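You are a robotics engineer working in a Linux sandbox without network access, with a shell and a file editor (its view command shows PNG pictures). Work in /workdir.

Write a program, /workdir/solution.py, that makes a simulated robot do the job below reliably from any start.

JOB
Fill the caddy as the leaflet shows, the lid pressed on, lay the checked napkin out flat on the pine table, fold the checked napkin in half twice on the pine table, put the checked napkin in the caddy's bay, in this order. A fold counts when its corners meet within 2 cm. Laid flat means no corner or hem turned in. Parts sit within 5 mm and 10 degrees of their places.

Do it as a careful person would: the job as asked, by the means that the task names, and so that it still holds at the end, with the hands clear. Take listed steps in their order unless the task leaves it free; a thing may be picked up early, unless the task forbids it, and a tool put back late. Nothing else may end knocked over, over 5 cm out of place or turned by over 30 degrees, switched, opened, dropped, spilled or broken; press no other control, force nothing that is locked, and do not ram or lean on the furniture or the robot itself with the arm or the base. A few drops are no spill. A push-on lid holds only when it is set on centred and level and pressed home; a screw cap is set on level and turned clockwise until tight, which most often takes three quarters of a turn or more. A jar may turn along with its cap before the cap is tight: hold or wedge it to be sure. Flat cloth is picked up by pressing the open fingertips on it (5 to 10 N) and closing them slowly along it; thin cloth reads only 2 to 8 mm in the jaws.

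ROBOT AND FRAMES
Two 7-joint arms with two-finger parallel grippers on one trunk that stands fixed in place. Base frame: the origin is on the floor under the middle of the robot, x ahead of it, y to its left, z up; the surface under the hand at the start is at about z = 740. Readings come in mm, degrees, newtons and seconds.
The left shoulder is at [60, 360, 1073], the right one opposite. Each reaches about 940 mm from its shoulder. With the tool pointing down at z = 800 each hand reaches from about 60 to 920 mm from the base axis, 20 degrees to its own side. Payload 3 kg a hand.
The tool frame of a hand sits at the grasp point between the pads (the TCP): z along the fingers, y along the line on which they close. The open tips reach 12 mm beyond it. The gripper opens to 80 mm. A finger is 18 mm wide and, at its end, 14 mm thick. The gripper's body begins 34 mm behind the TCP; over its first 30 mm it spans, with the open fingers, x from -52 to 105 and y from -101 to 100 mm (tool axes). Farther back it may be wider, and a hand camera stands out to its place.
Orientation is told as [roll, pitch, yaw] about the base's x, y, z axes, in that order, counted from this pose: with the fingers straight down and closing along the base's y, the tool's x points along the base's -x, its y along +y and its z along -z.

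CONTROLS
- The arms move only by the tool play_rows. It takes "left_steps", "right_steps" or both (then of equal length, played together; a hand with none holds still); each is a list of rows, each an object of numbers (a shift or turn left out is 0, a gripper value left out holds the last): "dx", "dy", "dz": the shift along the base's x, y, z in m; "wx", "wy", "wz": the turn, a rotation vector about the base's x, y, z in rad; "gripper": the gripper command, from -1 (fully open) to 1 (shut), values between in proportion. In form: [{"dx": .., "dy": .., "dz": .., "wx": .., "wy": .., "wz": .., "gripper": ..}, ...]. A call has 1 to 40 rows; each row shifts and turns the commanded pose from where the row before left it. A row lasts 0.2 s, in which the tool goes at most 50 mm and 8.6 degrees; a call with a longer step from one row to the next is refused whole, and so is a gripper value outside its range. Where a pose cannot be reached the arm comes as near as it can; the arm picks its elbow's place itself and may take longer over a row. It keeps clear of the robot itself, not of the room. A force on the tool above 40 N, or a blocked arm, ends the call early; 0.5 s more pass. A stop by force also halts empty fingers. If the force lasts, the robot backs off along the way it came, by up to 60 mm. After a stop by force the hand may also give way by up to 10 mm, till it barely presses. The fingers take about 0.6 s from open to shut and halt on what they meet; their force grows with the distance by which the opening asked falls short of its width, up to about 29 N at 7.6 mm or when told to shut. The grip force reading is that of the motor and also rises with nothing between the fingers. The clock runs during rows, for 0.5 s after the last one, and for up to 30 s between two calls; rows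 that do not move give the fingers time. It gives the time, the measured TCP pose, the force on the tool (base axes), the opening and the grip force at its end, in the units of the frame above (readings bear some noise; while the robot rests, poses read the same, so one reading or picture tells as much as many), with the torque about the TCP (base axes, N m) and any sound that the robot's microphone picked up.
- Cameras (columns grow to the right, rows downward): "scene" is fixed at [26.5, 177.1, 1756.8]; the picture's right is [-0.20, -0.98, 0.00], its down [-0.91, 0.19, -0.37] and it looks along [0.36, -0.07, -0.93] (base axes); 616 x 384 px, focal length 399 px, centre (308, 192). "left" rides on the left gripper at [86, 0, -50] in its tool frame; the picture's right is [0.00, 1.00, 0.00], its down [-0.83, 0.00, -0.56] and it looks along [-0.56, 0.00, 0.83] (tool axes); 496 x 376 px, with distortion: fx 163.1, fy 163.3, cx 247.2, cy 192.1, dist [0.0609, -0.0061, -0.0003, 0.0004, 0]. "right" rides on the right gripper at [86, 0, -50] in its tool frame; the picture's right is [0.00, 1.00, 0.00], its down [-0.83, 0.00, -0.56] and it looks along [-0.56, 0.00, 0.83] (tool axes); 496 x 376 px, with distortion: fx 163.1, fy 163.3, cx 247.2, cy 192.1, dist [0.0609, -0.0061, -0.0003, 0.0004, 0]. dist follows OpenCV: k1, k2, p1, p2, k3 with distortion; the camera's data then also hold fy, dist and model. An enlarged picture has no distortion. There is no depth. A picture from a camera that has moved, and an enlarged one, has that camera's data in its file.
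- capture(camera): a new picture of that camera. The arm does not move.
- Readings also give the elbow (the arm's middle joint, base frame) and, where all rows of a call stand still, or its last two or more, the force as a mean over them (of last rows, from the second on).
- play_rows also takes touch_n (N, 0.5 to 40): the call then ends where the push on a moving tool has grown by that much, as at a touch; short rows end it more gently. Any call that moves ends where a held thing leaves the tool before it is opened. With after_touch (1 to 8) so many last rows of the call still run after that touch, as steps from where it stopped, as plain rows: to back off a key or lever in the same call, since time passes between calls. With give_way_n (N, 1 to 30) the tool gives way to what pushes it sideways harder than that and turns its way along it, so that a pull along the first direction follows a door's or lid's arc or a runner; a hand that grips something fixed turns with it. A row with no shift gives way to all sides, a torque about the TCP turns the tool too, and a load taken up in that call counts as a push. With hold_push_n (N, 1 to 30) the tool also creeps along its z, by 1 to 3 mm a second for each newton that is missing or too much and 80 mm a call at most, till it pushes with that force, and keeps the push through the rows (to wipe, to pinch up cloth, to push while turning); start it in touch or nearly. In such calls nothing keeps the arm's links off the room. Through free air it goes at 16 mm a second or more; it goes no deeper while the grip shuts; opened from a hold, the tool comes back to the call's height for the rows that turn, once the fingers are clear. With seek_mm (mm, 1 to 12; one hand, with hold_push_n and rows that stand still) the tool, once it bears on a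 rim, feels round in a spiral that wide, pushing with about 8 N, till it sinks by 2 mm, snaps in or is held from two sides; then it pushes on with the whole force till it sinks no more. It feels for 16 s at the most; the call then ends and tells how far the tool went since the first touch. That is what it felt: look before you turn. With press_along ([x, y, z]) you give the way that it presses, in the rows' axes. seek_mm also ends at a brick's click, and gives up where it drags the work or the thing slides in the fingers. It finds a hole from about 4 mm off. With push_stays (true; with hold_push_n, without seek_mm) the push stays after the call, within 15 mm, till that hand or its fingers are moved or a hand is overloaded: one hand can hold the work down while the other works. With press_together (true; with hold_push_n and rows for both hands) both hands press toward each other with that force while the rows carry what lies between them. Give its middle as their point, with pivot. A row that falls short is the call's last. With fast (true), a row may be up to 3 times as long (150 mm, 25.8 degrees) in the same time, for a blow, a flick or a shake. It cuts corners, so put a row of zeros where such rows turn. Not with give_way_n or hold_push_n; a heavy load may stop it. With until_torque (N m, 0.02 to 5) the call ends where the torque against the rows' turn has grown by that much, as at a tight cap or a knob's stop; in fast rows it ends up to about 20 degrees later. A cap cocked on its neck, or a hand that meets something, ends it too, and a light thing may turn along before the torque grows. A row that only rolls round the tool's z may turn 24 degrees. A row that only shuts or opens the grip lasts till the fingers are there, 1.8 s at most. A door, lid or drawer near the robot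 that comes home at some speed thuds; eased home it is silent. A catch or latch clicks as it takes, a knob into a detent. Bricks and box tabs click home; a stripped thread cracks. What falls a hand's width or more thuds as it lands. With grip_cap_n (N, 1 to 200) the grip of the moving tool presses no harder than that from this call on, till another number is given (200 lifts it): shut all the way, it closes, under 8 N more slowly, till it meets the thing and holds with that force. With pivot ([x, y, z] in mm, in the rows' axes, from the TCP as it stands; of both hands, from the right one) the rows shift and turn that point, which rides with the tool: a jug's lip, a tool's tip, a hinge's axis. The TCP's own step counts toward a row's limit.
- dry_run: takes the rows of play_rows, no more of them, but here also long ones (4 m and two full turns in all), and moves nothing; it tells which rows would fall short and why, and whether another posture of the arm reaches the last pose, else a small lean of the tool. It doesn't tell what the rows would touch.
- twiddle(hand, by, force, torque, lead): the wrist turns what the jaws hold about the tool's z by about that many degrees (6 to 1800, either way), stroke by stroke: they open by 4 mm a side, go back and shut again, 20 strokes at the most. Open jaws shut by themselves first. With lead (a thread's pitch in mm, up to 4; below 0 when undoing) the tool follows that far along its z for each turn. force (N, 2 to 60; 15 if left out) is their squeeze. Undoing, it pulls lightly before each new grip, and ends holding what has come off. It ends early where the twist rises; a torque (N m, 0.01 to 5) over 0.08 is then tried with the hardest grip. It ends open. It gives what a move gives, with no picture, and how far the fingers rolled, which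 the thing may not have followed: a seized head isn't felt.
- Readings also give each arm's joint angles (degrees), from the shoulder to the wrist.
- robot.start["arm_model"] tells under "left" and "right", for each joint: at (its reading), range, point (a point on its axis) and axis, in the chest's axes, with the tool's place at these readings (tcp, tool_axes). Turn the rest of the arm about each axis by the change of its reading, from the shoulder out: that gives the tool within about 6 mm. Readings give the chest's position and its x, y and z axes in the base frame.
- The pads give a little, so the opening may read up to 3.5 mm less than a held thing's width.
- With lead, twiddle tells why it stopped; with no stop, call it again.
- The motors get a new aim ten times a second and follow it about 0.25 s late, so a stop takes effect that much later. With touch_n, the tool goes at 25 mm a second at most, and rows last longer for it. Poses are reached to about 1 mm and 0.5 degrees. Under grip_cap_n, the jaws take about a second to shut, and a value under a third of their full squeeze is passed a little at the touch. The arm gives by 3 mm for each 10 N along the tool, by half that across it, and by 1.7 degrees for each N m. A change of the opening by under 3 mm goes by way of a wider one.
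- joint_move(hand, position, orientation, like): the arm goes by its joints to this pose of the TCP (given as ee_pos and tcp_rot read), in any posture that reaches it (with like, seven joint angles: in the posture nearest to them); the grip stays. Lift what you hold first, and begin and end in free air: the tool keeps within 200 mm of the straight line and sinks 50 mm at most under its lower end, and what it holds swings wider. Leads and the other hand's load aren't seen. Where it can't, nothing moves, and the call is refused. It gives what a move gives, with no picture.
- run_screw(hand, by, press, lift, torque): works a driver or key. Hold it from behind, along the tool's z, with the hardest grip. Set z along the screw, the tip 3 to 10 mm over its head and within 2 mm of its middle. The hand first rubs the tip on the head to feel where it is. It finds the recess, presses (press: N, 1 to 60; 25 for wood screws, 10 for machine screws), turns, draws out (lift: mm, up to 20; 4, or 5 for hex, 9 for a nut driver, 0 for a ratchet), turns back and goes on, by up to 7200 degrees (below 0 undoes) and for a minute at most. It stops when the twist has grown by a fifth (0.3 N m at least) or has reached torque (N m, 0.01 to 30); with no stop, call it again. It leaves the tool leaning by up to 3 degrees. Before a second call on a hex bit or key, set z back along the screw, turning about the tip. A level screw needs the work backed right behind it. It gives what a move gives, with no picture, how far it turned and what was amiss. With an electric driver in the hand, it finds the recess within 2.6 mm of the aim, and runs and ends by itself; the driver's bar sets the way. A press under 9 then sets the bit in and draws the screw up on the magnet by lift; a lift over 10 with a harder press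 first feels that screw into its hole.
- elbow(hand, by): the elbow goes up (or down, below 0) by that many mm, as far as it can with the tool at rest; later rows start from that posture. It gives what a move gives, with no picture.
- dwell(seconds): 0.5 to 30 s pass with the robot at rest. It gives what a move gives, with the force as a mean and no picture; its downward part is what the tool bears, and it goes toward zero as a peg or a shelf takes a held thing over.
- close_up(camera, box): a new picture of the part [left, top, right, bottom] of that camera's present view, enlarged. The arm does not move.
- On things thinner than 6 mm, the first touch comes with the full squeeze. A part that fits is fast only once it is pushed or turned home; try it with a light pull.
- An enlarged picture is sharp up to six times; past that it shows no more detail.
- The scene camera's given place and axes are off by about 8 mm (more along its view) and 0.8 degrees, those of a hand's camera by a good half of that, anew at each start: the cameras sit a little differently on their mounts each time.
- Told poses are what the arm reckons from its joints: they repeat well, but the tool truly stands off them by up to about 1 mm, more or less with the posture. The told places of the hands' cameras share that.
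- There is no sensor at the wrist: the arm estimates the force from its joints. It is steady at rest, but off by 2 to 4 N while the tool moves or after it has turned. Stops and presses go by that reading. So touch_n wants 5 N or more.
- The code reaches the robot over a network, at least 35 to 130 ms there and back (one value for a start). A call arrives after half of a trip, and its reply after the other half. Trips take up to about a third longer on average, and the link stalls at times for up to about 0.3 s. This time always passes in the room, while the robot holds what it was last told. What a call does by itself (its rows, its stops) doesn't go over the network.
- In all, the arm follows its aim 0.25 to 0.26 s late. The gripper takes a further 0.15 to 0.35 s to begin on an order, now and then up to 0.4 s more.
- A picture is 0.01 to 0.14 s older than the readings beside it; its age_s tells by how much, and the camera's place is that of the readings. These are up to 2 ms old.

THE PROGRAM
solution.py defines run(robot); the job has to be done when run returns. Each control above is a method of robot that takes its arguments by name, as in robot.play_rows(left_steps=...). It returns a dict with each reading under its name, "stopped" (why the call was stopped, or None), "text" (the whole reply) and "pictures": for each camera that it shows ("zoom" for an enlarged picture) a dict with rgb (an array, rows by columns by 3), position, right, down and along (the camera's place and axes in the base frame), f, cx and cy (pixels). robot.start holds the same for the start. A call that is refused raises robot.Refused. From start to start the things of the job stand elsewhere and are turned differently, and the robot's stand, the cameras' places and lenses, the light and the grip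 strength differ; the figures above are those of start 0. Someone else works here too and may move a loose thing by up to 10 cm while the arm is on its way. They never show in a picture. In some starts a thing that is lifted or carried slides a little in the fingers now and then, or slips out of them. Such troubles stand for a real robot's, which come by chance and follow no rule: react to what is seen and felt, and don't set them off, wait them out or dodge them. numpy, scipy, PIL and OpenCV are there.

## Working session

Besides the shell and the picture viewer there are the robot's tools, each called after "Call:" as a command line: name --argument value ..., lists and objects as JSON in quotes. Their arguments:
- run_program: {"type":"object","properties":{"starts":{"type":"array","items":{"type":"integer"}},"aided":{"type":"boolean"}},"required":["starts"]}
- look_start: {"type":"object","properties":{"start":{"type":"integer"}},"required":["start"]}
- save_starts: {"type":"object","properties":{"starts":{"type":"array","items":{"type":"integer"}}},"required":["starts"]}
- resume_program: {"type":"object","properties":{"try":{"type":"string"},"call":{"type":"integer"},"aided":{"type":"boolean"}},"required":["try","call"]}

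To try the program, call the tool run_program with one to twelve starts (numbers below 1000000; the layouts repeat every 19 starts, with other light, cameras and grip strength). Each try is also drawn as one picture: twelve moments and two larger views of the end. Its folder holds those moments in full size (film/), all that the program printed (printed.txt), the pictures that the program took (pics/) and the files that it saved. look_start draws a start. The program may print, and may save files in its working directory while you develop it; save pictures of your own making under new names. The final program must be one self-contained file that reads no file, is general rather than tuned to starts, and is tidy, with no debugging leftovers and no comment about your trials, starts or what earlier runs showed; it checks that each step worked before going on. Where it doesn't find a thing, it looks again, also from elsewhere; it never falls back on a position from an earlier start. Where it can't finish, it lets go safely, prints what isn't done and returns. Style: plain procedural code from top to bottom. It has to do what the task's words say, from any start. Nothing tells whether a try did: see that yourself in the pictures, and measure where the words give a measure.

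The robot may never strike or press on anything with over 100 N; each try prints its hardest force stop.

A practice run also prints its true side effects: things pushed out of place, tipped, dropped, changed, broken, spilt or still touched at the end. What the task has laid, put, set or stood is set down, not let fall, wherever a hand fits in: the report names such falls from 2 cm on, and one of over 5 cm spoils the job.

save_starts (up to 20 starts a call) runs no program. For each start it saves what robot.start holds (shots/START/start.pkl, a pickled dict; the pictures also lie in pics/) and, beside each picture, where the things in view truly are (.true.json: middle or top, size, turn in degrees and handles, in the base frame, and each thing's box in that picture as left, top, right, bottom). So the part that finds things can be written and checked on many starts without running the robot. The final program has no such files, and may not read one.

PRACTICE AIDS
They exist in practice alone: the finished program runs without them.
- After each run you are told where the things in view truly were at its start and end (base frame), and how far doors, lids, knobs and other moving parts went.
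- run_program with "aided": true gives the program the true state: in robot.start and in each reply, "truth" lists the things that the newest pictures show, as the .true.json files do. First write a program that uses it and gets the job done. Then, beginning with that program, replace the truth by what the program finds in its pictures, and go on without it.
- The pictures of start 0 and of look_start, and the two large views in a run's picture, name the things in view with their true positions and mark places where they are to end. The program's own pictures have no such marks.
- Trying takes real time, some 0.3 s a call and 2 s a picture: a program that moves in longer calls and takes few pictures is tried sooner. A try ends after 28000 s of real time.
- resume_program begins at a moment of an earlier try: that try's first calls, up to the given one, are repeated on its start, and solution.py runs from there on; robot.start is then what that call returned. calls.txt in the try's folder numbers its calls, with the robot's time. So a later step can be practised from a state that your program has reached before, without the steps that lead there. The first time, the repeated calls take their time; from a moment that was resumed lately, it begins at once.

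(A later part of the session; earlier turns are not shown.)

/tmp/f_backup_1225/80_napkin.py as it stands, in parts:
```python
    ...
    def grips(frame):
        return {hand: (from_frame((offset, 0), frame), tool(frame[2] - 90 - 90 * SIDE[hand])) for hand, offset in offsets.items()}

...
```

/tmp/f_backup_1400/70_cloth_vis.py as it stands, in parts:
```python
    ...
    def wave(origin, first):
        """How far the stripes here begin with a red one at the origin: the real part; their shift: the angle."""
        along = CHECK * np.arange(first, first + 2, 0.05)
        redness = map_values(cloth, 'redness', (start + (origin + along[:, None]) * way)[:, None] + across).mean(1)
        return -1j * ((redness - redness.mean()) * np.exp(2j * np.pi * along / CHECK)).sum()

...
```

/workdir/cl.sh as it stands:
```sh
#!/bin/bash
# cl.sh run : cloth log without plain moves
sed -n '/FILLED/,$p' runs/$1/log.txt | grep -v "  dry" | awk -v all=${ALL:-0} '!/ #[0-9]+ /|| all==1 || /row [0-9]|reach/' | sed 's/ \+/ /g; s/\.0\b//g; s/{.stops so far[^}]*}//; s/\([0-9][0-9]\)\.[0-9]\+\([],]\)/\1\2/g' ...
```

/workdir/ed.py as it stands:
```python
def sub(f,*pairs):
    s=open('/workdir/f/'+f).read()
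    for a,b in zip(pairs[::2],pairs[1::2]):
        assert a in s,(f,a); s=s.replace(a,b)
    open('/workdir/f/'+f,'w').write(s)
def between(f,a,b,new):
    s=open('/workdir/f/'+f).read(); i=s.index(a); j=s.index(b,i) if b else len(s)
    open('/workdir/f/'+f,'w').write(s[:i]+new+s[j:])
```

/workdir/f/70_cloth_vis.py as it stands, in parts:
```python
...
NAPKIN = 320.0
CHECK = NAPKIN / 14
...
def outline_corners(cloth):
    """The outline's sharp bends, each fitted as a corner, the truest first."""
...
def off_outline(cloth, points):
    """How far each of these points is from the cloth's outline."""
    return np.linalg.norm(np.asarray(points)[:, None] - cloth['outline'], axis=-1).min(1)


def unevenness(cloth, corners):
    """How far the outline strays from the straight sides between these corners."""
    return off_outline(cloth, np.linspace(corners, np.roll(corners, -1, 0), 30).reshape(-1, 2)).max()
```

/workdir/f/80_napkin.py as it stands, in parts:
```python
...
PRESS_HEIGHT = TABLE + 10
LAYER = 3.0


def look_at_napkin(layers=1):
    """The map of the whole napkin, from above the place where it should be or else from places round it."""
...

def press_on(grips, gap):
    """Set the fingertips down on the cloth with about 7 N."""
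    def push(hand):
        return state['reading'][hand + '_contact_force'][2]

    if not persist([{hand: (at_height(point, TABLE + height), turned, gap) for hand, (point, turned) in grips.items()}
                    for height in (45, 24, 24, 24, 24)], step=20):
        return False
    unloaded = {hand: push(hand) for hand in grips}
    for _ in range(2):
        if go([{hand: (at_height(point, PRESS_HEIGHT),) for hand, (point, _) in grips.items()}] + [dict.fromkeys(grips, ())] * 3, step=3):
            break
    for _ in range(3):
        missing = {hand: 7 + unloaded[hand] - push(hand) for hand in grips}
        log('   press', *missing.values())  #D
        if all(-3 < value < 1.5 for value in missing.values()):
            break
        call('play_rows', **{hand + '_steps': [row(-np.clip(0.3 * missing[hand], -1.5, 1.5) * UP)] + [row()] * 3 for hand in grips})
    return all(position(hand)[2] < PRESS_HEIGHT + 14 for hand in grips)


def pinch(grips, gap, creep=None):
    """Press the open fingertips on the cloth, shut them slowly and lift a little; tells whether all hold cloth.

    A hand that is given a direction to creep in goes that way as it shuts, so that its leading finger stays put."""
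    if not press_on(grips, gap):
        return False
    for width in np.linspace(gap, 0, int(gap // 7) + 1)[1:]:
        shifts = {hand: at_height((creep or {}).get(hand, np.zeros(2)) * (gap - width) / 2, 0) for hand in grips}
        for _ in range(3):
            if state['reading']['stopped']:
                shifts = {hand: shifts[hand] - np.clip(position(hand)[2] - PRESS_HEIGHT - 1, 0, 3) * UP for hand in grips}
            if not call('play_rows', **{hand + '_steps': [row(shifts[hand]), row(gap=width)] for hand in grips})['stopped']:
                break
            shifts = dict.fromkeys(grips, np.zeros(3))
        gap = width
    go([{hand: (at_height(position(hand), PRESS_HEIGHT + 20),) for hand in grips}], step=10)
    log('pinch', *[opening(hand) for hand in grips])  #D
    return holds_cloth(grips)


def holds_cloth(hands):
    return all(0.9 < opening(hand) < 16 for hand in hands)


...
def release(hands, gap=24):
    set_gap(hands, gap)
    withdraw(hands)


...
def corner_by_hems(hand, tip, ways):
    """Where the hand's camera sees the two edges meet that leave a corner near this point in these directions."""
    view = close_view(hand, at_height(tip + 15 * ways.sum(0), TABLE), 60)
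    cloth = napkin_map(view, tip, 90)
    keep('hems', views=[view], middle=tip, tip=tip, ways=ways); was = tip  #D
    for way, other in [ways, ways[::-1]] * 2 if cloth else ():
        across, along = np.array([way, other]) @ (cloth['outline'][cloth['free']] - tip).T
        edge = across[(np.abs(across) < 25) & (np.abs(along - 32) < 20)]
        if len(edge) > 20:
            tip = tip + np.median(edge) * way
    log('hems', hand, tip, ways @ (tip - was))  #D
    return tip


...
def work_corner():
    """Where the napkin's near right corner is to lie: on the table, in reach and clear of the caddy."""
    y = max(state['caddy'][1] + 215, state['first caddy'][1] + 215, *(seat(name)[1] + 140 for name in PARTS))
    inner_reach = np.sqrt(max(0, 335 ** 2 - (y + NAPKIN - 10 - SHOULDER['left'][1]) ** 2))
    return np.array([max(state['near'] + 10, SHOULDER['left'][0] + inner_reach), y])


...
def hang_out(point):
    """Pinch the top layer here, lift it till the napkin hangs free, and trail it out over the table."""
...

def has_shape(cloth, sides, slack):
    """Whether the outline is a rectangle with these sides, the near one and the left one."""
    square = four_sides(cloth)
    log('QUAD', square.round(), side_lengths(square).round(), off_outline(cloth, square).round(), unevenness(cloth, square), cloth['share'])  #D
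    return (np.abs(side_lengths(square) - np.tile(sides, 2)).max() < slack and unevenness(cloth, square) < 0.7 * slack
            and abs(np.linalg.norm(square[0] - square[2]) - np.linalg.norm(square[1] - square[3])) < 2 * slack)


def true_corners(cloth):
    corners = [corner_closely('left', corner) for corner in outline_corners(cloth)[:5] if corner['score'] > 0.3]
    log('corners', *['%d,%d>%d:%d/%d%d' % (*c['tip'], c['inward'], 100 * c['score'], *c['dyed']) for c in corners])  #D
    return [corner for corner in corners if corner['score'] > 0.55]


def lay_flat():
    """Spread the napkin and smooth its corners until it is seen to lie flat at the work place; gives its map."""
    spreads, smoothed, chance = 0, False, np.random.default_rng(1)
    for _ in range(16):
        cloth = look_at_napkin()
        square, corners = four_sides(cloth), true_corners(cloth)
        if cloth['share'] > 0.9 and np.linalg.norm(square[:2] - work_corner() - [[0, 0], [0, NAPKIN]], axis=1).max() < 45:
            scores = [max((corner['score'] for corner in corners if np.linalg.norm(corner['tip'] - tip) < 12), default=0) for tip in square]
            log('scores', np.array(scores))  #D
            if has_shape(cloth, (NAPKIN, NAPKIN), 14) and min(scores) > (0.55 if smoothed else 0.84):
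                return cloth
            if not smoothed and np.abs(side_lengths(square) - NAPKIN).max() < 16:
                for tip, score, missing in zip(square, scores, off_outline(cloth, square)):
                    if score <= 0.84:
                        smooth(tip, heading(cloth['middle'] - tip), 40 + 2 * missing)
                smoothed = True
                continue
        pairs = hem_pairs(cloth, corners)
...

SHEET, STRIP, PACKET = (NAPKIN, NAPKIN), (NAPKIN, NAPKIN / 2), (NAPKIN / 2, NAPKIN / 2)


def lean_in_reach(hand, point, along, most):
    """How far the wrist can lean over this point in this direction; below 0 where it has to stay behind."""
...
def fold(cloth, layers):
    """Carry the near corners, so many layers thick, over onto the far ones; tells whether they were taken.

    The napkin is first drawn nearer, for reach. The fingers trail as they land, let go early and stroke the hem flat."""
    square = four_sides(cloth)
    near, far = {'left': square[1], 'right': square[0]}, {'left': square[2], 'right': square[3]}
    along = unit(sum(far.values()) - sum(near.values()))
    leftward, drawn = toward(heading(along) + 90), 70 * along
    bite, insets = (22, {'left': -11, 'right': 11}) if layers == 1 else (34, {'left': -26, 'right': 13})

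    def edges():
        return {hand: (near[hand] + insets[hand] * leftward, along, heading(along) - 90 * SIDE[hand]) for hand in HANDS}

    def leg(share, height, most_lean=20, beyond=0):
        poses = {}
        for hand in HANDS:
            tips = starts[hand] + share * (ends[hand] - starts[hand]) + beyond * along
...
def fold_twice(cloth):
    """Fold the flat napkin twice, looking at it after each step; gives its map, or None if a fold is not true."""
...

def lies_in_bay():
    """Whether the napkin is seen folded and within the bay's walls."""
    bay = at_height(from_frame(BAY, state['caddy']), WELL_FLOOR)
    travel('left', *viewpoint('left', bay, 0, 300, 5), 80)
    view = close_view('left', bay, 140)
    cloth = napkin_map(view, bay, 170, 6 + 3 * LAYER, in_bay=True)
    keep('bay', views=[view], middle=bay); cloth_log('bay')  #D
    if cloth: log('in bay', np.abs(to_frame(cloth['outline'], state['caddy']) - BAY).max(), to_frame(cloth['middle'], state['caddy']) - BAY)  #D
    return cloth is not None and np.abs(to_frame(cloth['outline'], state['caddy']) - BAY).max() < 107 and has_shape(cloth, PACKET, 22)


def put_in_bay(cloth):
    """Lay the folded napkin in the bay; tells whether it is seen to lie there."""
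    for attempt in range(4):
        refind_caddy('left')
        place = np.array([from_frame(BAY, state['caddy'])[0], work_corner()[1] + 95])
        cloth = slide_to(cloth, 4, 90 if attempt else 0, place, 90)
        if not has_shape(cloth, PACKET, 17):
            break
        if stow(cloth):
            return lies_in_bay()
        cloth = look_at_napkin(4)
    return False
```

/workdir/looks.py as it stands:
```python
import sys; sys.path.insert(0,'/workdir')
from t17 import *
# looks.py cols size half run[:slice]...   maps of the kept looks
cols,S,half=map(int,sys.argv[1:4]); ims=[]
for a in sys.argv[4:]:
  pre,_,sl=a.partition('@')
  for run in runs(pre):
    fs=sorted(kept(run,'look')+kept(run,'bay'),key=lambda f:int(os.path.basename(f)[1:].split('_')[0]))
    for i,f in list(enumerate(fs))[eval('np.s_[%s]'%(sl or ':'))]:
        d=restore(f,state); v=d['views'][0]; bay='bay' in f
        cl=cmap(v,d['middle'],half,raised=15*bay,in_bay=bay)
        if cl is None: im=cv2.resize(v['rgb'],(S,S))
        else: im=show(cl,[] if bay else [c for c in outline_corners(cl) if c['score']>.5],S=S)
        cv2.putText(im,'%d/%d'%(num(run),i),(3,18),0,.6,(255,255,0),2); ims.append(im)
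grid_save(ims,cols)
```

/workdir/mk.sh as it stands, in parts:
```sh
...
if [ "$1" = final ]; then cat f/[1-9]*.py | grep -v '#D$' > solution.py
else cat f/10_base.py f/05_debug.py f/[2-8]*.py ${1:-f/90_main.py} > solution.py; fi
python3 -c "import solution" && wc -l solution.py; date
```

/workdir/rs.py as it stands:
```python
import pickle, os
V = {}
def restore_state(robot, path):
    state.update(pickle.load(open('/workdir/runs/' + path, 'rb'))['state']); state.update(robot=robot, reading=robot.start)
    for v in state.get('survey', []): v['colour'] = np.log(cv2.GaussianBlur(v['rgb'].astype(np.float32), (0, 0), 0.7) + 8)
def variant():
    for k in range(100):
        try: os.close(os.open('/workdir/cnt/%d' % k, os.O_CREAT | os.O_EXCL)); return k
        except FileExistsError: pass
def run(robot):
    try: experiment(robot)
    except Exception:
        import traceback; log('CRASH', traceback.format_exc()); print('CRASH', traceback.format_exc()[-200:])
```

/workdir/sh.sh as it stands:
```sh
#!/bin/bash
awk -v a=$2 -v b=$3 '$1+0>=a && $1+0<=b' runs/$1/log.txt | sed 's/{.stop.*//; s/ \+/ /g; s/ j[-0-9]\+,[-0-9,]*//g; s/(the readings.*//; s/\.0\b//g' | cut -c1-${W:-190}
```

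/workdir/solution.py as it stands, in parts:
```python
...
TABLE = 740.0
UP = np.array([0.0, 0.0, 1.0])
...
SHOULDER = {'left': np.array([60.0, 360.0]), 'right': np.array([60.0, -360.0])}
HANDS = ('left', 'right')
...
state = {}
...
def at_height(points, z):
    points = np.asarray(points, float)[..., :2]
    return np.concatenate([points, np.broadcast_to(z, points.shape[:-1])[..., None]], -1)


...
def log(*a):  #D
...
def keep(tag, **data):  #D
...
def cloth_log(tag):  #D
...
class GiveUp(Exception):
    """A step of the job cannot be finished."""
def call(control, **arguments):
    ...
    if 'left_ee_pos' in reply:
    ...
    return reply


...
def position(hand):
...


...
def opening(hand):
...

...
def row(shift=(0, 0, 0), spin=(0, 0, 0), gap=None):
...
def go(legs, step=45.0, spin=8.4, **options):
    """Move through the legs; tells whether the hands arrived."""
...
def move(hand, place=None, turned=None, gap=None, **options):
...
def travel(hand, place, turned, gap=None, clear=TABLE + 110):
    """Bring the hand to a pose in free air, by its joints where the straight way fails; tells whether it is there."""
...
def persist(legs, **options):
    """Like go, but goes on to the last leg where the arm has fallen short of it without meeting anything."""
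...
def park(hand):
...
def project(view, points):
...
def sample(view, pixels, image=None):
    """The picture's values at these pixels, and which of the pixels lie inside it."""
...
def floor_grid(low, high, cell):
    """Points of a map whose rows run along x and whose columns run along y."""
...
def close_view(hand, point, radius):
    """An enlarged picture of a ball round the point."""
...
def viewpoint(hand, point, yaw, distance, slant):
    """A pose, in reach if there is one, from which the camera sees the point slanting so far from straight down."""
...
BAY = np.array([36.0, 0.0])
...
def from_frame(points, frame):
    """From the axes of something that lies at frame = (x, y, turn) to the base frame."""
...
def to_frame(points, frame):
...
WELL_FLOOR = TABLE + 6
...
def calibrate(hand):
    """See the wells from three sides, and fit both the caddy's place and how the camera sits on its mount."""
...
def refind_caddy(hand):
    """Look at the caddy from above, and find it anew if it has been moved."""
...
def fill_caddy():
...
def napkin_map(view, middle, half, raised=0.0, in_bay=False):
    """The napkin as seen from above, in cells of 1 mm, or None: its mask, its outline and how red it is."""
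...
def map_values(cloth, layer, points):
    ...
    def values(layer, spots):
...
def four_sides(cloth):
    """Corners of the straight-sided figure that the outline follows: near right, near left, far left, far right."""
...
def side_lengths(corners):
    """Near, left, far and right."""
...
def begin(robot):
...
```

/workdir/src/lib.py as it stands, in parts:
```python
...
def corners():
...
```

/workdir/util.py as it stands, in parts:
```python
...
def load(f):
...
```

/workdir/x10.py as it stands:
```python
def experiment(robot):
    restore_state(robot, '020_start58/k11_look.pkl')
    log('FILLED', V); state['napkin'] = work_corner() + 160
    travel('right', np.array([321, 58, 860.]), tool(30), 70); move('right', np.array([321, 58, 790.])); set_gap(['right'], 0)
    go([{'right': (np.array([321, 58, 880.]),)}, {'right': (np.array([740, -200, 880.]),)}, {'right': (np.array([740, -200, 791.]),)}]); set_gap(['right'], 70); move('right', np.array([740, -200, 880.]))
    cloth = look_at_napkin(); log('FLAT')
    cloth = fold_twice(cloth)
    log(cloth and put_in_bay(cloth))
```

```bash
cd /workdir; python3 - <<'E'
from ed import *
between('80_napkin.py','def press_on(','def holds_cloth(','''def press_on(grips, gap):
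    """Set the fingertips down on the cloth; gives the heights at which the hands then aim, or None.

    The push comes from aiming a little below the touch, and less so near the shoulder, where the arm is stiff."""
    if not persist([{hand: (at_height(point, TABLE + height), turned, gap) for hand, (point, turned) in grips.items()}
                    for height in (45, 24, 24, 24, 24)], step=20):
        return None
    depths = {hand: np.interp(np.linalg.norm(point - SHOULDER[hand]), (300, 480), (1.3, 2.4)) for hand, (point, _) in grips.items()}
    aims = {hand: PRESS_HEIGHT + 3 - depths[hand] for hand in grips}
    go([{hand: (at_height(point, aims[hand]),) for hand, (point, _) in grips.items()}] + [dict.fromkeys(grips, ())] * 3, step=3)
    for _ in range(4):
        if state['reading']['stopped']:
            aims = {hand: position(hand)[2] for hand in grips}
        changes = {hand: position(hand)[2] - depths[hand] - aims[hand] for hand in grips}
        log('   press', *changes.values())  #D
        if all(-0.4 < change < 0.8 for change in changes.values()):
            break
        call('play_rows', **{hand + '_steps': [row(changes[hand] * UP)] + [row()] * 3 for hand in grips})
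        aims = {hand: aims[hand] + changes[hand] for hand in grips}
    return aims if max(aims.values()) < PRESS_HEIGHT + 20 else None


def pinch(grips, gap, creep=None):
    """Press the open fingertips on the cloth, shut them slowly and lift a little; tells whether all hold cloth.

    A hand that is given a direction to creep in goes that way as it shuts, so that its leading finger stays put."""
    aims = press_on(grips, gap)
    if aims is None:
        return False
    places = {hand: at_height(position(hand), aims[hand]) for hand in grips}
    for width in np.linspace(gap, 0, int(gap // 7) + 1)[1:]:
        for _ in range(3):
            if state['reading']['stopped']:
                places = {hand: position(hand) for hand in grips}
            targets = {hand: at_height(point + (creep[hand] * (gap - width) / 2 if creep else 0), aims[hand])
                       for hand, (point, _) in grips.items()}
            reply = call('play_rows', **{hand + '_steps': [row(targets[hand] - places[hand]), row(gap=width)] for hand in grips})
            places = targets
            if not reply['stopped']:
                break
    go([{hand: (at_height(position(hand), max(PRESS_HEIGHT + 20, aims[hand] + 15)),) for hand in grips}], step=10)
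    log('pinch', *[opening(hand) for hand in grips])  #D
    return holds_cloth(grips)


''')
sub('80_napkin.py','''ways.sum(0), TABLE), 60)
    cloth = napkin_map(view, tip, 90)''','''ways.sum(0), TABLE), 75)
    cloth = napkin_map(view, tip, 110)''',
'''    for way, other in [ways, ways[::-1]] * 2 if cloth else ():''','''    for (way, other), reach in zip([ways, ways[::-1]] * 3, (45, 45, 25, 25, 12, 12)) if cloth else ():''',
"(np.abs(across) < 25)","(np.abs(across) < reach)",
"{'left': -26, 'right': 13}","{'left': -18, 'right': 13}")
E
cat > hm.py <<'E'
import sys,glob,pickle,numpy as np,cv2
import solution as S
S.log=lambda *a:None; S.keep=lambda *a,**k:None
tiles=[]
for run in sys.argv[1:]:
    for f in sorted(glob.glob('runs/%s/k*_hems.pkl'%run)):
        d=pickle.load(open(f,'rb')); S.state.update(d['state']); v=d['views'][0]
        v['colour']=np.log(cv2.GaussianBlur(v['rgb'].astype(np.float32),(0,0),0.7)+8)
        S.close_view=lambda *a:v
        tip=S.corner_by_hems(v['hand'],d['tip'],d['ways'])
        low=np.round(d['tip'])-100; g=S.floor_grid(low,low+200,1.0)
        im,ins=S.sample(v,S.project(v,S.at_height(g,741.5)),v['rgb']); im=np.ascontiguousarray(im*ins[...,None])
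        c=S.napkin_map(v,d['tip'],110)
        if c:
            for p in (c['outline']-low).astype(int):
                if 0<=p.min() and p.max()<200: im[p[0],p[1]]=(0,0,255)
        for p,col in ((d['tip'],(255,255,0)),(tip,(0,255,0))): cv2.circle(im,tuple(int(x) for x in (p-low)[::-1]),3,col,1)
        im=np.ascontiguousarray(im[::-1,::-1]); cv2.putText(im,run[-5:]+' '+v['hand'][0],(2,12),0,0.45,(255,255,0),1); tiles.append(im)
while len(tiles)%8: tiles.append(0*tiles[0])
cv2.imwrite('v/a.png',np.vstack([np.hstack(tiles[k:k+8]) for k in range(0,len(tiles),8)])[...,::-1])
E
rm -f cnt/*; cat rs.py x10.py > /tmp/main.py; ./mk.sh /tmp/main.py; python3 hm.py 046_start58
```

```text
1651 solution.py
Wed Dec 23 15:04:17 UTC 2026
```

View /workdir/v/a.png

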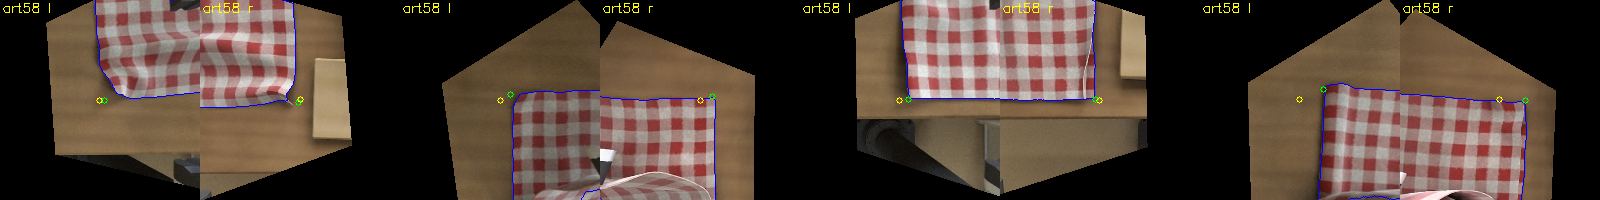

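Call:
resume_program --try "020_start58" --call 56 --aided true

```text
start 58: the program ran to its end; ended at 279 s after 116 calls; force stops 9, the hardest at 48 N; side effects: none; picture: runs/047_start58/film.png
truly, at the start (base frame, mm): supper caddy middle [545.0, -141.0, 755.0], turned -90.0 degrees; chili shaker middle [321.0, 58.0, 772.0], turned 103.0 degrees; salt shaker middle [382.0, -105.0, 784.0], turned 91.0 degrees; pepper shaker middle [314.0, -112.0, 772.0], turned -141.0 degrees; butter pot middle [313.0, -287.0, 766.0], turned 72.0 degrees; butter pot lid middle [403.0, -339.0, 753.0], turned -16.0 degrees; checked napkin middle [534.0, 210.0, 755.0], its own corners [[571.0, 241.0, 741.0], [617.0, 161.0, 756.0], [542.0, 89.0, 741.0], [450.0, 322.0, 741.0]], 33% lying open; pine table top [695.0, 150.0, 740.0], turned 90.0 degrees; caddy's bay top [545.0, -105.0, 746.0], turned 90.0 degrees; shaker board middle [369.0, -111.0, 746.0], turned -92.0 degrees
truly, at the end (base frame, mm): supper caddy middle [545.0, -141.0, 755.0], turned -90.0 degrees; chili shaker middle [741.0, -200.0, 772.0], turned 104.0 degrees; salt shaker middle [382.0, -105.0, 784.0], turned 91.0 degrees; pepper shaker middle [314.0, -112.0, 772.0], turned -141.0 degrees; butter pot middle [313.0, -287.0, 766.0], turned 72.0 degrees; butter pot lid middle [403.0, -339.0, 753.0], turned -16.0 degrees; checked napkin middle [541.0, -111.0, 750.0], its own corners [[619.0, -16.0, 748.0], [509.0, -188.0, 778.0], [626.0, -35.0, 747.0], [621.0, -23.0, 748.0]], 26% lying open; pine table top [695.0, 150.0, 740.0], turned 90.0 degrees; caddy's bay top [545.0, -105.0, 746.0], turned 90.0 degrees; shaker board middle [369.0, -111.0, 746.0], turned -92.0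 degrees; caddy leaflet middle [917.0, 128.0, 873.0], turned -91.0 degrees
```

```bash
cd /workdir; ALL=1 W=170 ./cl.sh 047_start58 | sed -n '12,200p' | sed 's/ j[-0-9]*,[-0-9,]*//g; s/(the readings.*//; s/force passed its limit at//' | grep -v "still" | awk '!/ #[0-9]+ / || /row [0-9]/ || $1>245'; python3 looks.py 6 260 200 047_start58
```

```text
 104.1 QUAD [[371,66],[352,393],[670,410],[675,91]] [328,319,320,306] [3,2,3,2] 4.46 0.99
 113.2 hems left [351,389] [-1.07,3.69]
 113.2 hems right [369,67] [-1.55,2.44]
 118.8 press 0 0.1
 120.2 #72 R[376,80,753][-1.6,0,94] F[0.8,0.4,0.5] g25.6 row 2 (left hand):  48 N 
 128.4 pinch 1.6 2
 130.2 TRUE drawn [[608,395,750],[617,78,741],[321,66,757],[303,387,760]] 0.96 769
 130.2 1.6 2
 134.4 hems left [610,398] [-2.58,7.93]
 134.4 hems right [617,79] [-3.89,-7.51]
 134.4 TRUE aimed [[608,395,750],[617,78,741],[561,82,807],[544,403,811]] 0.52 818
 136.4 TRUE landed [[608,395,750],[617,78,741],[595,78,766],[590,400,770]] 0.5 778
 136.4 1.6 2
 148.6 TRUE look [[610,396,745],[617,78,741],[616,77,755],[605,401,744]] 0.5 755
 148.6 FOLDED 1
 148.6 QUAD [[462,69],[449,393],[609,402],[622,78]] [324,160,325,160] [3,1,4,0] 4.26 0.51
 151.1 elbow left [69,30,-50,136,46,32,-15] [191, 192, 1321]
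 152.7 #93 {'left hand out of reach, approached as far as the arm can': 'row 1', 'stops so far': '1, the hardest at 48 N'}
 157.3 press 0.6
 171.4 TRUE look [[637,79,744],[316,79,741],[315,80,755],[641,83,743]] 0.5 755
 171.4 QUAD [[314,75],[313,238],[635,238],[644,80]] [163,323,158,330] [2,1,1,5] 5.32 0.51
 180.4 hems left [313,229] [1.06,8.2]
 180.4 hems right [313,78] [-0.73,4.21]
 185.3 press 0.2 0.2
 188.1 #113 L[331,212,753][1.8,0,-89] F[-1.4,-1.8,4.2] g21.4 R[330,92,753][-2,0.1,90] F[0.8,-0.1,0.6] g30.2 row 2 (left hand): force passed its limit
 190.3 #115 L[336,212,753][1.9,-0.1,-89] F[-1.7,-0.6,3.2] g30 R[335,92,753][-2.2,0,90] F[0.1,1.6,1.1] g20 row 2 (left hand): force passed its limit a
 192.3 #116 L[336,211,754][1.7,0,-89] F[0.6,-1.3,2.1] g22.8 R[335,93,753][-2.3,0,90] F[-0.2,-0.1,1.3] g23.2 row 2 (left hand): force passed its limit
 193.4 #117 row 2 (left hand):  40 N 
 194.6 #118 L[340,211,755][1.7,-0.1,-89] F[-1.4,-1.7,2.5] g12.8 R[339,92,753][-2.5,-0.1,90] F[-0.1,0.8,0.4] g13 row 2 (left hand): force passed its l
 195.7 #119 L[341,211,755][1.9,-0.3,-89] F[-0.1,-1.1,3.7] g16 R[339,93,754][-2.5,-0.1,90] F[0.9,-0.2,0.1] g18.2 row 2 (left hand): force passed its l
 196.8 #120 L[340,211,754][1.7,-0.1,-89] F[-0.7,-1.4,1.9] g15 R[339,92,754][-2.4,-0.1,90] F[-0.6,0.3,0.6] g15.2 row 2 (left hand): force passed its l
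 198.1 #121 L[344,211,754][1.9,-0.4,-89] F[1.5,0.2,6.8] g8 R[342,94,754][-2.5,-0.2,90] F[0.6,1.4,1.9] g4.8 row 2 (left hand): force passed its limit 
 200 #122 L[345,211,755][2.2,-0.5,-89] F[-0.4,-0.8,1.5] g6.8 R[343,93,753][-2.4,-0.2,90] F[0,-0.2,3.1] g7.4 row 2 (left hand): the held thing left th
 203.6 pinch 1.8 1.8
 205.4 TRUE drawn [[577,61,741],[264,84,717],[281,83,768],[574,58,741]] 0.49 768
 205.4 1.8 1.8
 209.8 hems left [583,220] [-11,17]
 209.8 hems right [578,59] [2.6,-20]
 209.8 TRUE aimed [[577,61,741],[384,186,741],[501,84,819],[574,58,741]] 0.29 819
 211.8 TRUE landed [[577,61,741],[415,186,759],[550,63,779],[575,57,741]] 0.26 779
 211.8 1.8 1.8
 223.9 TRUE look [[577,61,741],[417,187,759],[568,52,741],[576,58,742]] 0.27 764
 223.9 FOLDED 2
 223.9 QUAD [[410,67],[424,224],[582,218],[575,52]] [158,158,167,165] [1,0,2,8] 8.31 0.26
 226.5 confirm [0.93,0.31,-0.09] 0.99
 229.8 elbow left [-28,29,49,136,-44,32,-37] [267, 397, 1323]
 231.6 #143 {'left hand out of reach, approached as far as the arm can': 'row 1', 'stops so far': '9, the hardest at 48 N'}
 236.1 press 1.5
 237.5 press 0.2
 245.6 #148 L[547,168,754][0,0.4,-0.2] F[-7.1,-5.6,4.6] g79.6 
 247.2 #149 L[545,169,847][0.5,0.5,-0.1] F[-3.9,-1.9,1.3] g79.6 
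 248.8 #150 L[582,167,1039][0.1,14,0.2] F[-4.8,-5.2,1.1] g79.6 
 248.8 TRUE look [[623,251,741],[506,86,758],[630,243,741],[626,250,741]] 0.27 763
 248.8 QUAD [[466,92],[466,250],[631,250],[625,84]] [158,165,166,160] [1,1,7,1] 7.42 0.26
 251.9 #153 L[545,98,819][1.8,0.1,-1.1] F[-3.1,-3.9,1.5] g79.6 
 254.2 #155 L[546,96,763][1.8,0.1,-1.1] F[-4.7,-2.9,1.3] g43.6 
 256.4 #156 L[546,97,753][2.4,0.1,-1.1] F[-4.5,-3.6,4.6] g43.6 
 256.4 press 0.7
 257.6 #157 L[546,101,753][2.1,-0.2,-1.1] F[-3.1,-2.5,8.5] g36.8 
 260.3 #158 L[546,104,753][2.1,-0.1,-1] F[-3.6,-3,8.4] g32.6 
 262 #159 L[546,108,754][2.4,-0.4,-0.9] F[-3.1,-4.7,7.8] g22 
 264.4 #160 L[547,111,754][2.4,-0.3,-1] F[-4.2,-2.3,8.4] g14.4 
 266.4 #161 L[547,116,754][2,-0.3,-1] F[-3.2,-3.6,9] g4 
 268.1 #162 L[546,119,754][1.8,0,-1] F[-2.3,-5.9,7.2] g3.6 
 269.1 #163 L[545,120,767][1.9,0.2,-1.1] F[-2,-2.1,0.4] g3.4 
 269.1 pinch 3.4
 274.1 #164 L[545,-161,769][-11,-0.4,0.6] F[-4.5,-2.7,1.1] g3.4 
 275.6 #165 L[545,-161,769][-11,-0.1,0.6] F[-3.7,-3.3,0.4] g24.4 
 277.2 #166 L[545,-161,850][-11,-0.1,0.5] F[-3.2,-3.9,0.7] g24.4 
 278.6 #167 L[583,-104,968][-0.1,19,0.1] F[-3.2,-5.4,0.7] g80 
 278.6 TRUE bay [[619,-16,748],[509,-188,778],[626,-35,747],[621,-23,748]] 0.26 778
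 278.6 in bay 92.39 [2.83,0.98]
 278.6 QUAD [[469,-187],[459,-19],[626,-15],[623,-192]] [168,167,177,154] [1,1,9,3] 9.36 0.27
 278.6 True
```

View /workdir/v/a.png

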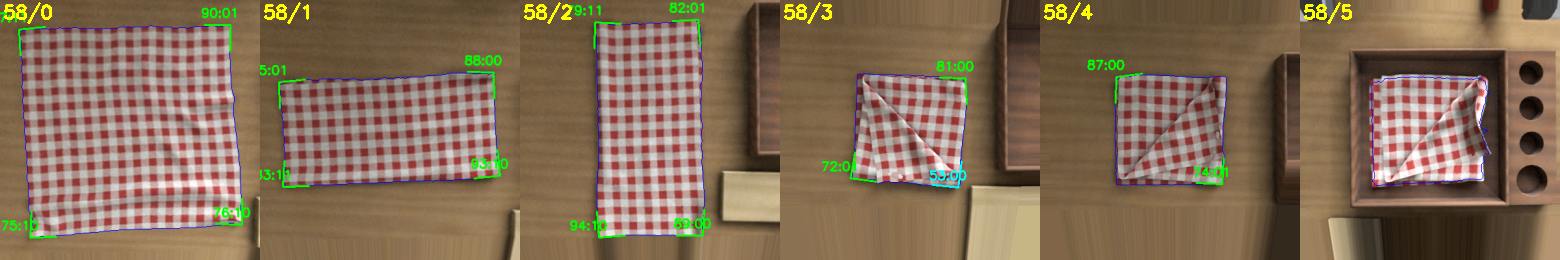

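```bash
cd /workdir; python3 - <<'E'
from ed import *
between('80_napkin.py','''    places = {hand: at_height(position(hand), aims[hand]) for hand in grips}
''','''    go([{hand: (at_height(position(hand), max(PRESS_HEIGHT + 20''','''    for hand in sorted(grips, reverse=True):
        aim = at_height(position(hand), aims[hand])
        for width in np.linspace(gap, 0, int(gap // 7) + 1)[1:]:
            for _ in range(3):
                target = at_height(grips[hand][0] + (creep[hand] * (gap - width) / 2 if creep else 0), aim[2])
                if not call('play_rows', **{hand + '_steps': [row(target - aim), row(gap=width)]})['stopped']:
                    aim = target
                    break
                call('play_rows', **{hand + '_steps': [row(-0.6 * press_depth(hand) * UP)]})
                aim = position(hand)
''')
sub('80_napkin.py','''def press_on(grips, gap):
    """Set the fingertips down on the cloth; gives the heights at which the hands then aim, or None.

    The push comes from aiming a little below the touch, and less so near the shoulder, where the arm is stiff."""
''','''def press_depth(hand):
    """How far below the touch the hand aims so as to press on cloth; less near the shoulder, where the arm is stiff."""
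    return np.interp(np.linalg.norm(position(hand)[:2] - SHOULDER[hand]), (300, 480), (1.3, 2.4))


def press_on(grips, gap):
    """Set the fingertips down on the cloth; gives the heights at which the hands then aim, or None."""
''','''    depths = {hand: np.interp(np.linalg.norm(point - SHOULDER[hand]), (300, 480), (1.3, 2.4)) for hand, (point, _) in grips.items()}
''','','depths[hand]','press_depth(hand)')
E
cat looks.py | head -40
cat > wv.py <<'E'
import sys,glob,pickle,re,numpy as np,cv2
import solution as S
S.log=lambda *a:None
def weave(cloth):
    square=S.four_sides(cloth); n=S.side_lengths(square)
    w,h=int(n[[0,2]].mean()),int(n[[1,3]].mean())
    u,v=np.meshgrid(np.arange(14,w-14)/w,np.arange(14,h-14)/h)
    u,v=u[...,None],v[...,None]
    pts=(square[0]*(1-u)+square[1]*u)*(1-v)+(square[3]*(1-u)+square[2]*u)*v
    red=S.map_values(cloth,'redness',pts); red=red-red.mean()
    out=[];maps=[]
    for axis in (0,1):
        c=np.indices(red.shape)[axis]
        z=red*np.exp(2j*np.pi*c/S.CHECK)
        a=cv2.blur(z.real,(23,23))+1j*cv2.blur(z.imag,(23,23))
        a=a[11:-11,11:-11]
        m=np.abs(a)/np.median(np.abs(a))
        ph=a/np.abs(a)
        d=max(np.abs(np.angle(ph[16:]*np.conj(ph[:-16]))).max(),np.abs(np.angle(ph[:,16:]*np.conj(ph[:,:-16]))).max())
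        out+=[m.min(),np.degrees(d)]
    return np.array(out)
for run in sys.argv[1:]:
  for dname in sorted(glob.glob('runs/'+run)):
    try: tr=[l for l in open(dname+'/log.txt') if 'TRUE look' in l or 'TRUE bay' in l]
    except: continue
    fs=sorted(glob.glob(dname+'/k*_look.pkl')+glob.glob(dname+'/k*_bay.pkl'))
    if len(fs)!=len(tr): continue
    for f,l in zip(fs,tr):
        m=re.search(r'(\[\[.*\]\])',l)
        if not m: continue
        c=np.array(eval(m.group(1)),float)
        d=pickle.load(open(f,'rb')); S.state.update(d['state']); v=d['views'][0]
        v['colour']=np.log(cv2.GaussianBlur(v['rgb'].astype(np.float32),(0,0),0.7)+8)
        cl=S.napkin_map(v,d['middle'],250,9,in_bay='bay' in f)
        if cl is None: continue
        if not(S.has_shape(cl,S.PACKET,20) or S.has_shape(cl,S.STRIP,20) or S.has_shape(cl,S.STRIP[::-1],20)): continue
        D=np.linalg.norm(c[:,None]-c,axis=-1)
        err=D.max() if cl['share']<0.35 else np.sort(D,1)[:,1].max()
        print(f[5:],'%.2f'%cl['share'],'err %3d'%err,weave(cl).round(2))
E
./mk.sh /tmp/main.py; python3 wv.py '02[1-9]*' '03*' '04*' 2>&1 | sort -k2,2 -k4,4n | awk '{print}' | cut -c1-100
```

```text
import sys; sys.path.insert(0,'/workdir')
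from t17 import *
# looks.py cols size half run[:slice]...   maps of the kept looks
cols,S,half=map(int,sys.argv[1:4]); ims=[]
for a in sys.argv[4:]:
  pre,_,sl=a.partition('@')
  for run in runs(pre):
    fs=sorted(kept(run,'look')+kept(run,'bay'),key=lambda f:int(os.path.basename(f)[1:].split('_')[0]))
    for i,f in list(enumerate(fs))[eval('np.s_[%s]'%(sl or ':'))]:
        d=restore(f,state); v=d['views'][0]; bay='bay' in f
        cl=cmap(v,d['middle'],half,raised=15*bay,in_bay=bay)
        if cl is None: im=cv2.resize(v['rgb'],(S,S))
        else: im=show(cl,[] if bay else [c for c in outline_corners(cl) if c['score']>.5],S=S)
        cv2.putText(im,'%d/%d'%(num(run),i),(3,18),0,.6,(255,255,0),2); ims.append(im)
grid_save(ims,cols)
1652 solution.py
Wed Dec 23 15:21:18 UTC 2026
042_start58/k16_look.pkl 0.25 err  18 [ 0.82 34.08  0.73 29.91]
026_start58/k13_look.pkl 0.25 err  23 [ 0.32 63.34  0.39 56.86]
037_start58/k16_look.pkl 0.25 err  35 [  0.57  39.63   0.3  135.48]
024_start58/k14_look.pkl 0.25 err  38 [ 0.16 89.57  0.32 38.95]
038_start58/k16_look.pkl 0.25 err  41 [ 0.68 55.08  0.68 76.53]
036_start58/k14_look.pkl 0.25 err  44 [ 0.81 50.49  0.77 56.77]
036_start58/k15_look.pkl 0.25 err  45 [ 0.81 49.32  0.74 47.67]
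040_start58/k15_look.pkl 0.25 err 108 [1.0000e-02 1.7997e+02 1.0000e-02 1.7995e+02]
021_start58/k15_look.pkl 0.25 err 199 [2.0000e-02 1.7987e+02 1.0000e-02 1.7988e+02]
021_start58/k14_look.pkl 0.25 err 200 [1.0000e-02 1.7991e+02 3.0000e-02 1.7998e+02]
041_start58/k15_look.pkl 0.26 err  27 [2.0000e-02 1.7956e+02 3.0000e-02 1.7967e+02]
039_start58/k16_look.pkl 0.26 err  38 [ 0.46 45.25  0.48 45.43]
021_start58/k16_bay.pkl 0.26 err 200 [3.0000e-02 1.7952e+02 1.0000e-02 1.8000e+02]
047_start58/k25_look.pkl 0.26 err 203 [2.0000e-02 1.7974e+02 2.0000e-02 1.7981e+02]
047_start58/k23_look.pkl 0.26 err 205 [2.0000e-02 1.7933e+02 2.0000e-02 1.7977e+02]
037_start58/k15_look.pkl 0.48 err  12 [ 0.82 65.75  0.82 35.24]
038_start58/k15_look.pkl 0.48 err  12 [ 0.82 65.72  0.84 34.13]
039_start58/k15_look.pkl 0.48 err  12 [ 0.82 66.64  0.83 35.39]
042_start58/k15_look.pkl 0.48 err  12 [ 0.89 37.37  0.88 56.03]
046_start58/k18_look.pkl 0.48 err  13 [ 0.88 21.3   0.89 19.57]
021_start58/k12_look.pkl 0.48 err  17 [ 0.84 53.5   0.89 20.51]
021_start58/k13_look.pkl 0.48 err  17 [ 0.86 26.44  0.86 48.22]
022_start58/k12_look.pkl 0.48 err  17 [ 0.84 52.38  0.89 21.24]
022_start58/k13_look.pkl 0.48 err  17 [ 0.9  19.98  0.88 45.46]
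023_start58/k12_look.pkl 0.48 err  17 [ 0.84 52.52  0.89 21.27]
023_start58/k13_look.pkl 0.48 err  17 [ 0.89 18.57  0.89 44.11]
024_start58/k12_look.pkl 0.48 err  17 [ 0.84 52.38  0.89 21.24]
024_start58/k13_look.pkl 0.48 err  17 [ 0.9  24.44  0.88 45.83]
025_start58/k12_look.pkl 0.48 err  17 [ 0.84 52.47  0.89 21.37]
025_start58/k13_look.pkl 0.48 err  17 [ 0.89 21.09  0.88 45.57]
026_start58/k12_look.pkl 0.48 err  17 [ 0.84 52.57  0.89 21.11]
036_start58/k13_look.pkl 0.48 err  19 [ 0.81 67.78  0.83 32.28]
037_start58/k14_look.pkl 0.48 err  19 [ 0.8  70.56  0.83 33.51]
038_start58/k14_look.pkl 0.48 err  19 [ 0.8  68.3   0.84 32.88]
039_start58/k14_look.pkl 0.48 err  19 [ 0.79 68.24  0.84 32.82]
040_start58/k14_look.pkl 0.48 err  19 [ 0.8  68.36  0.84 32.81]
041_start58/k14_look.pkl 0.48 err  19 [ 0.79 68.46  0.84 32.51]
042_start58/k14_look.pkl 0.48 err  19 [ 0.8  68.36  0.84 32.81]
043_start58/k14_look.pkl 0.48 err  19 [ 0.8  68.2   0.84 32.77]
046_start58/k17_look.pkl 0.49 err  13 [ 0.9  21.96  0.91 19.45]
032_start58/k13_look.pkl 0.49 err  14 [ 0.58 85.19  0.59 73.69]
047_start58/k17_look.pkl 0.49 err  14 [ 0.91 25.42  0.92 17.96]
047_start58/k18_look.pkl 0.49 err  14 [ 0.9  16.73  0.89 20.  ]
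029_start58/k14_look.pkl 0.49 err  15 [  0.42 122.94   0.7   35.14]
031_start58/k13_look.pkl 0.50 err  23 [ 0.74 30.54  0.74 51.22]
045_start58/k13_look.pkl 0.50 err  25 [ 0.77 53.03  0.62 33.65]
045_start58/k14_look.pkl 0.50 err  25 [ 0.4  25.38  0.54 39.61]
```

```bash
cd /workdir; cat >> f/70_cloth_vis.py <<'E'
def weave_evenness(cloth, corners):
    """How evenly the checks run between these corners: near 1 on one smooth layer, near 0 where a flap lies on top."""
    width, length = side_lengths(corners).reshape(2, 2).mean(0)
    shares = floor_grid((14, 14), (max(length, 60) - 14, max(width, 60) - 14), 1.0) / (length, width)
    near, far = (corners[right] + shares[..., 1:] * (corners[left] - corners[right]) for right, left in ((0, 1), (3, 2)))
    redness = map_values(cloth, 'redness', near + shares[..., :1] * (far - near))
    least = 1.0
    for steps in np.indices(redness.shape):
        waves = [cv2.blur((redness - redness.mean()) * wave(2 * np.pi * steps / CHECK), (23, 23)) for wave in (np.cos, np.sin)]
        strength = np.hypot(*waves)[11:-11, 11:-11]
        least = min(least, strength.min() / (np.median(strength) + 1e-6))
    return least


E
python3 - <<'E'
from ed import *
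between('80_napkin.py','def has_shape(','def true_corners','''def has_shape(cloth, sides, slack, evenness=0.4):
    """Whether the napkin is a rectangle with these sides, the near one and the left one, and has a smooth top layer."""
    square = four_sides(cloth)
    log('QUAD', square.round(), side_lengths(square).round(), off_outline(cloth, square).round(), unevenness(cloth, square), cloth['share'], 'weave', weave_evenness(cloth, square) if side_lengths(square).max() < 500 else 0)  #D
    return (np.abs(side_lengths(square) - np.tile(sides, 2)).max() < slack and unevenness(cloth, square) < 0.7 * slack
            and abs(np.linalg.norm(square[0] - square[2]) - np.linalg.norm(square[1] - square[3])) < 2 * slack
            and weave_evenness(cloth, square) > evenness)


''')
sub('80_napkin.py','has_shape(cloth, (NAPKIN, NAPKIN), 14)','has_shape(cloth, SHEET, 14, 0.15)',
'SHEET, STRIP, PACKET = (NAPKIN, NAPKIN), (NAPKIN, NAPKIN / 2), (NAPKIN / 2, NAPKIN / 2)\n\n\n','',
'LAYER = 3.0\n','LAYER = 3.0\nSHEET, STRIP, PACKET = (NAPKIN, NAPKIN), (NAPKIN, NAPKIN / 2), (NAPKIN / 2, NAPKIN / 2)\n')
between('80_napkin.py','def lies_in_bay(','def put_in_bay','''def look_in_bay():
    """The map of the cloth that lies in the bay and just round it, or None."""
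    bay = at_height(from_frame(BAY, state['caddy']), WELL_FLOOR)
    travel('left', *viewpoint('left', bay, 0, 300, 5), 80)
    view = close_view('left', bay, 140)
    keep('bay', views=[view], middle=bay); cloth_log('bay')  #D
    return napkin_map(view, bay, 170, 6 + 3 * LAYER, in_bay=True)


def lies_in_bay():
    """Whether the napkin is seen folded and within the bay's walls."""
    cloth = look_in_bay()
    if cloth: log('in bay', np.abs(to_frame(cloth['outline'], state['caddy']) - BAY).max(), to_frame(cloth['middle'], state['caddy']) - BAY)  #D
    return cloth is not None and np.abs(to_frame(cloth['outline'], state['caddy']) - BAY).max() < 107 and has_shape(cloth, PACKET, 22, 0.1)


def unfold():
    """Lift the badly folded napkin by a far corner of its top layer, from the bay or the table, so that it falls open."""
    refind_caddy('left')
    cloth = look_in_bay()
    if cloth is None or cloth['share'] < 0.1:
        cloth = look_at_napkin()
    far = [corner for corner in outline_corners(cloth) if corner['tip'][0] > cloth['middle'][0]]
    hang_out(cloth['middle'] + (0.6 * (far[0]['tip'] - cloth['middle']) if far else 0))


''')
open('f/90_main.py','w').write('''def let_go_safely(hand):
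    """Lower whatever the hand still holds until it touches, and open the hand."""
    if opening(hand) > 0.9 and state['reading'][hand + '_finger_force'] > 10:
        move(hand, at_height(position(hand), PRESS_HEIGHT + 8), touch_n=7)
        release([hand], min(80, opening(hand) + 20))


def run(robot):
    begin(robot)
    try:
        calibrate('right')
        calibrate('left')
        state['first caddy'] = state['caddy']
        fill_caddy()
        log('FILLED', state['near'], work_corner())  #D
        state['napkin'] = work_corner() + 150
        state['near'] = min(state['near'], look_at_napkin()['outline'][:, 0].min())
        for attempt in range(4):
            if attempt == 2: raise GiveUp('dev limit')  #D
            if attempt:
                unfold()
            cloth = lay_flat()
            log('FLAT')  #D
            cloth = fold_twice(cloth)
            if cloth and put_in_bay(cloth):
                break
        else:
            raise GiveUp('the napkin is not folded and in the bay')
        log('DONE')  #D
    except (GiveUp, robot.Refused) as reason:
        print('Not done:', reason)
        log('GIVEUP', reason)  #D
        for hand in HANDS:
            let_go_safely(hand)
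    for hand in HANDS:
        park(hand)
''')
E
./mk.sh; python3 -m pyflakes solution.py 2>/dev/null | head; python3 wv.py '047*' | head -3; python3 - <<'E'
import solution as S,pickle,numpy as np,cv2
S.log=lambda *a:print(a[-1])
for f in ('047_start58/k25_look','047_start58/k17_look','042_start58/k16_look','020_start58/k11_look'):
    d=pickle.load(open('runs/%s.pkl'%f,'rb')); S.state.update(d['state']); v=d['views'][0]
    v['colour']=np.log(cv2.GaussianBlur(v['rgb'].astype(np.float32),(0,0),0.7)+8)
    S.has_shape(S.napkin_map(v,d['middle'],280),S.PACKET,17)
E
```

```text
1695 solution.py
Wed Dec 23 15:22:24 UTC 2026
047_start58/k17_look.pkl 0.49 err  14 [ 0.91 25.42  0.92 17.96]
047_start58/k18_look.pkl 0.49 err  14 [ 0.9  16.73  0.89 20.  ]
0.009717215750626406
0.888452498749331
0.7109107196829182
0.7406490675862624
```

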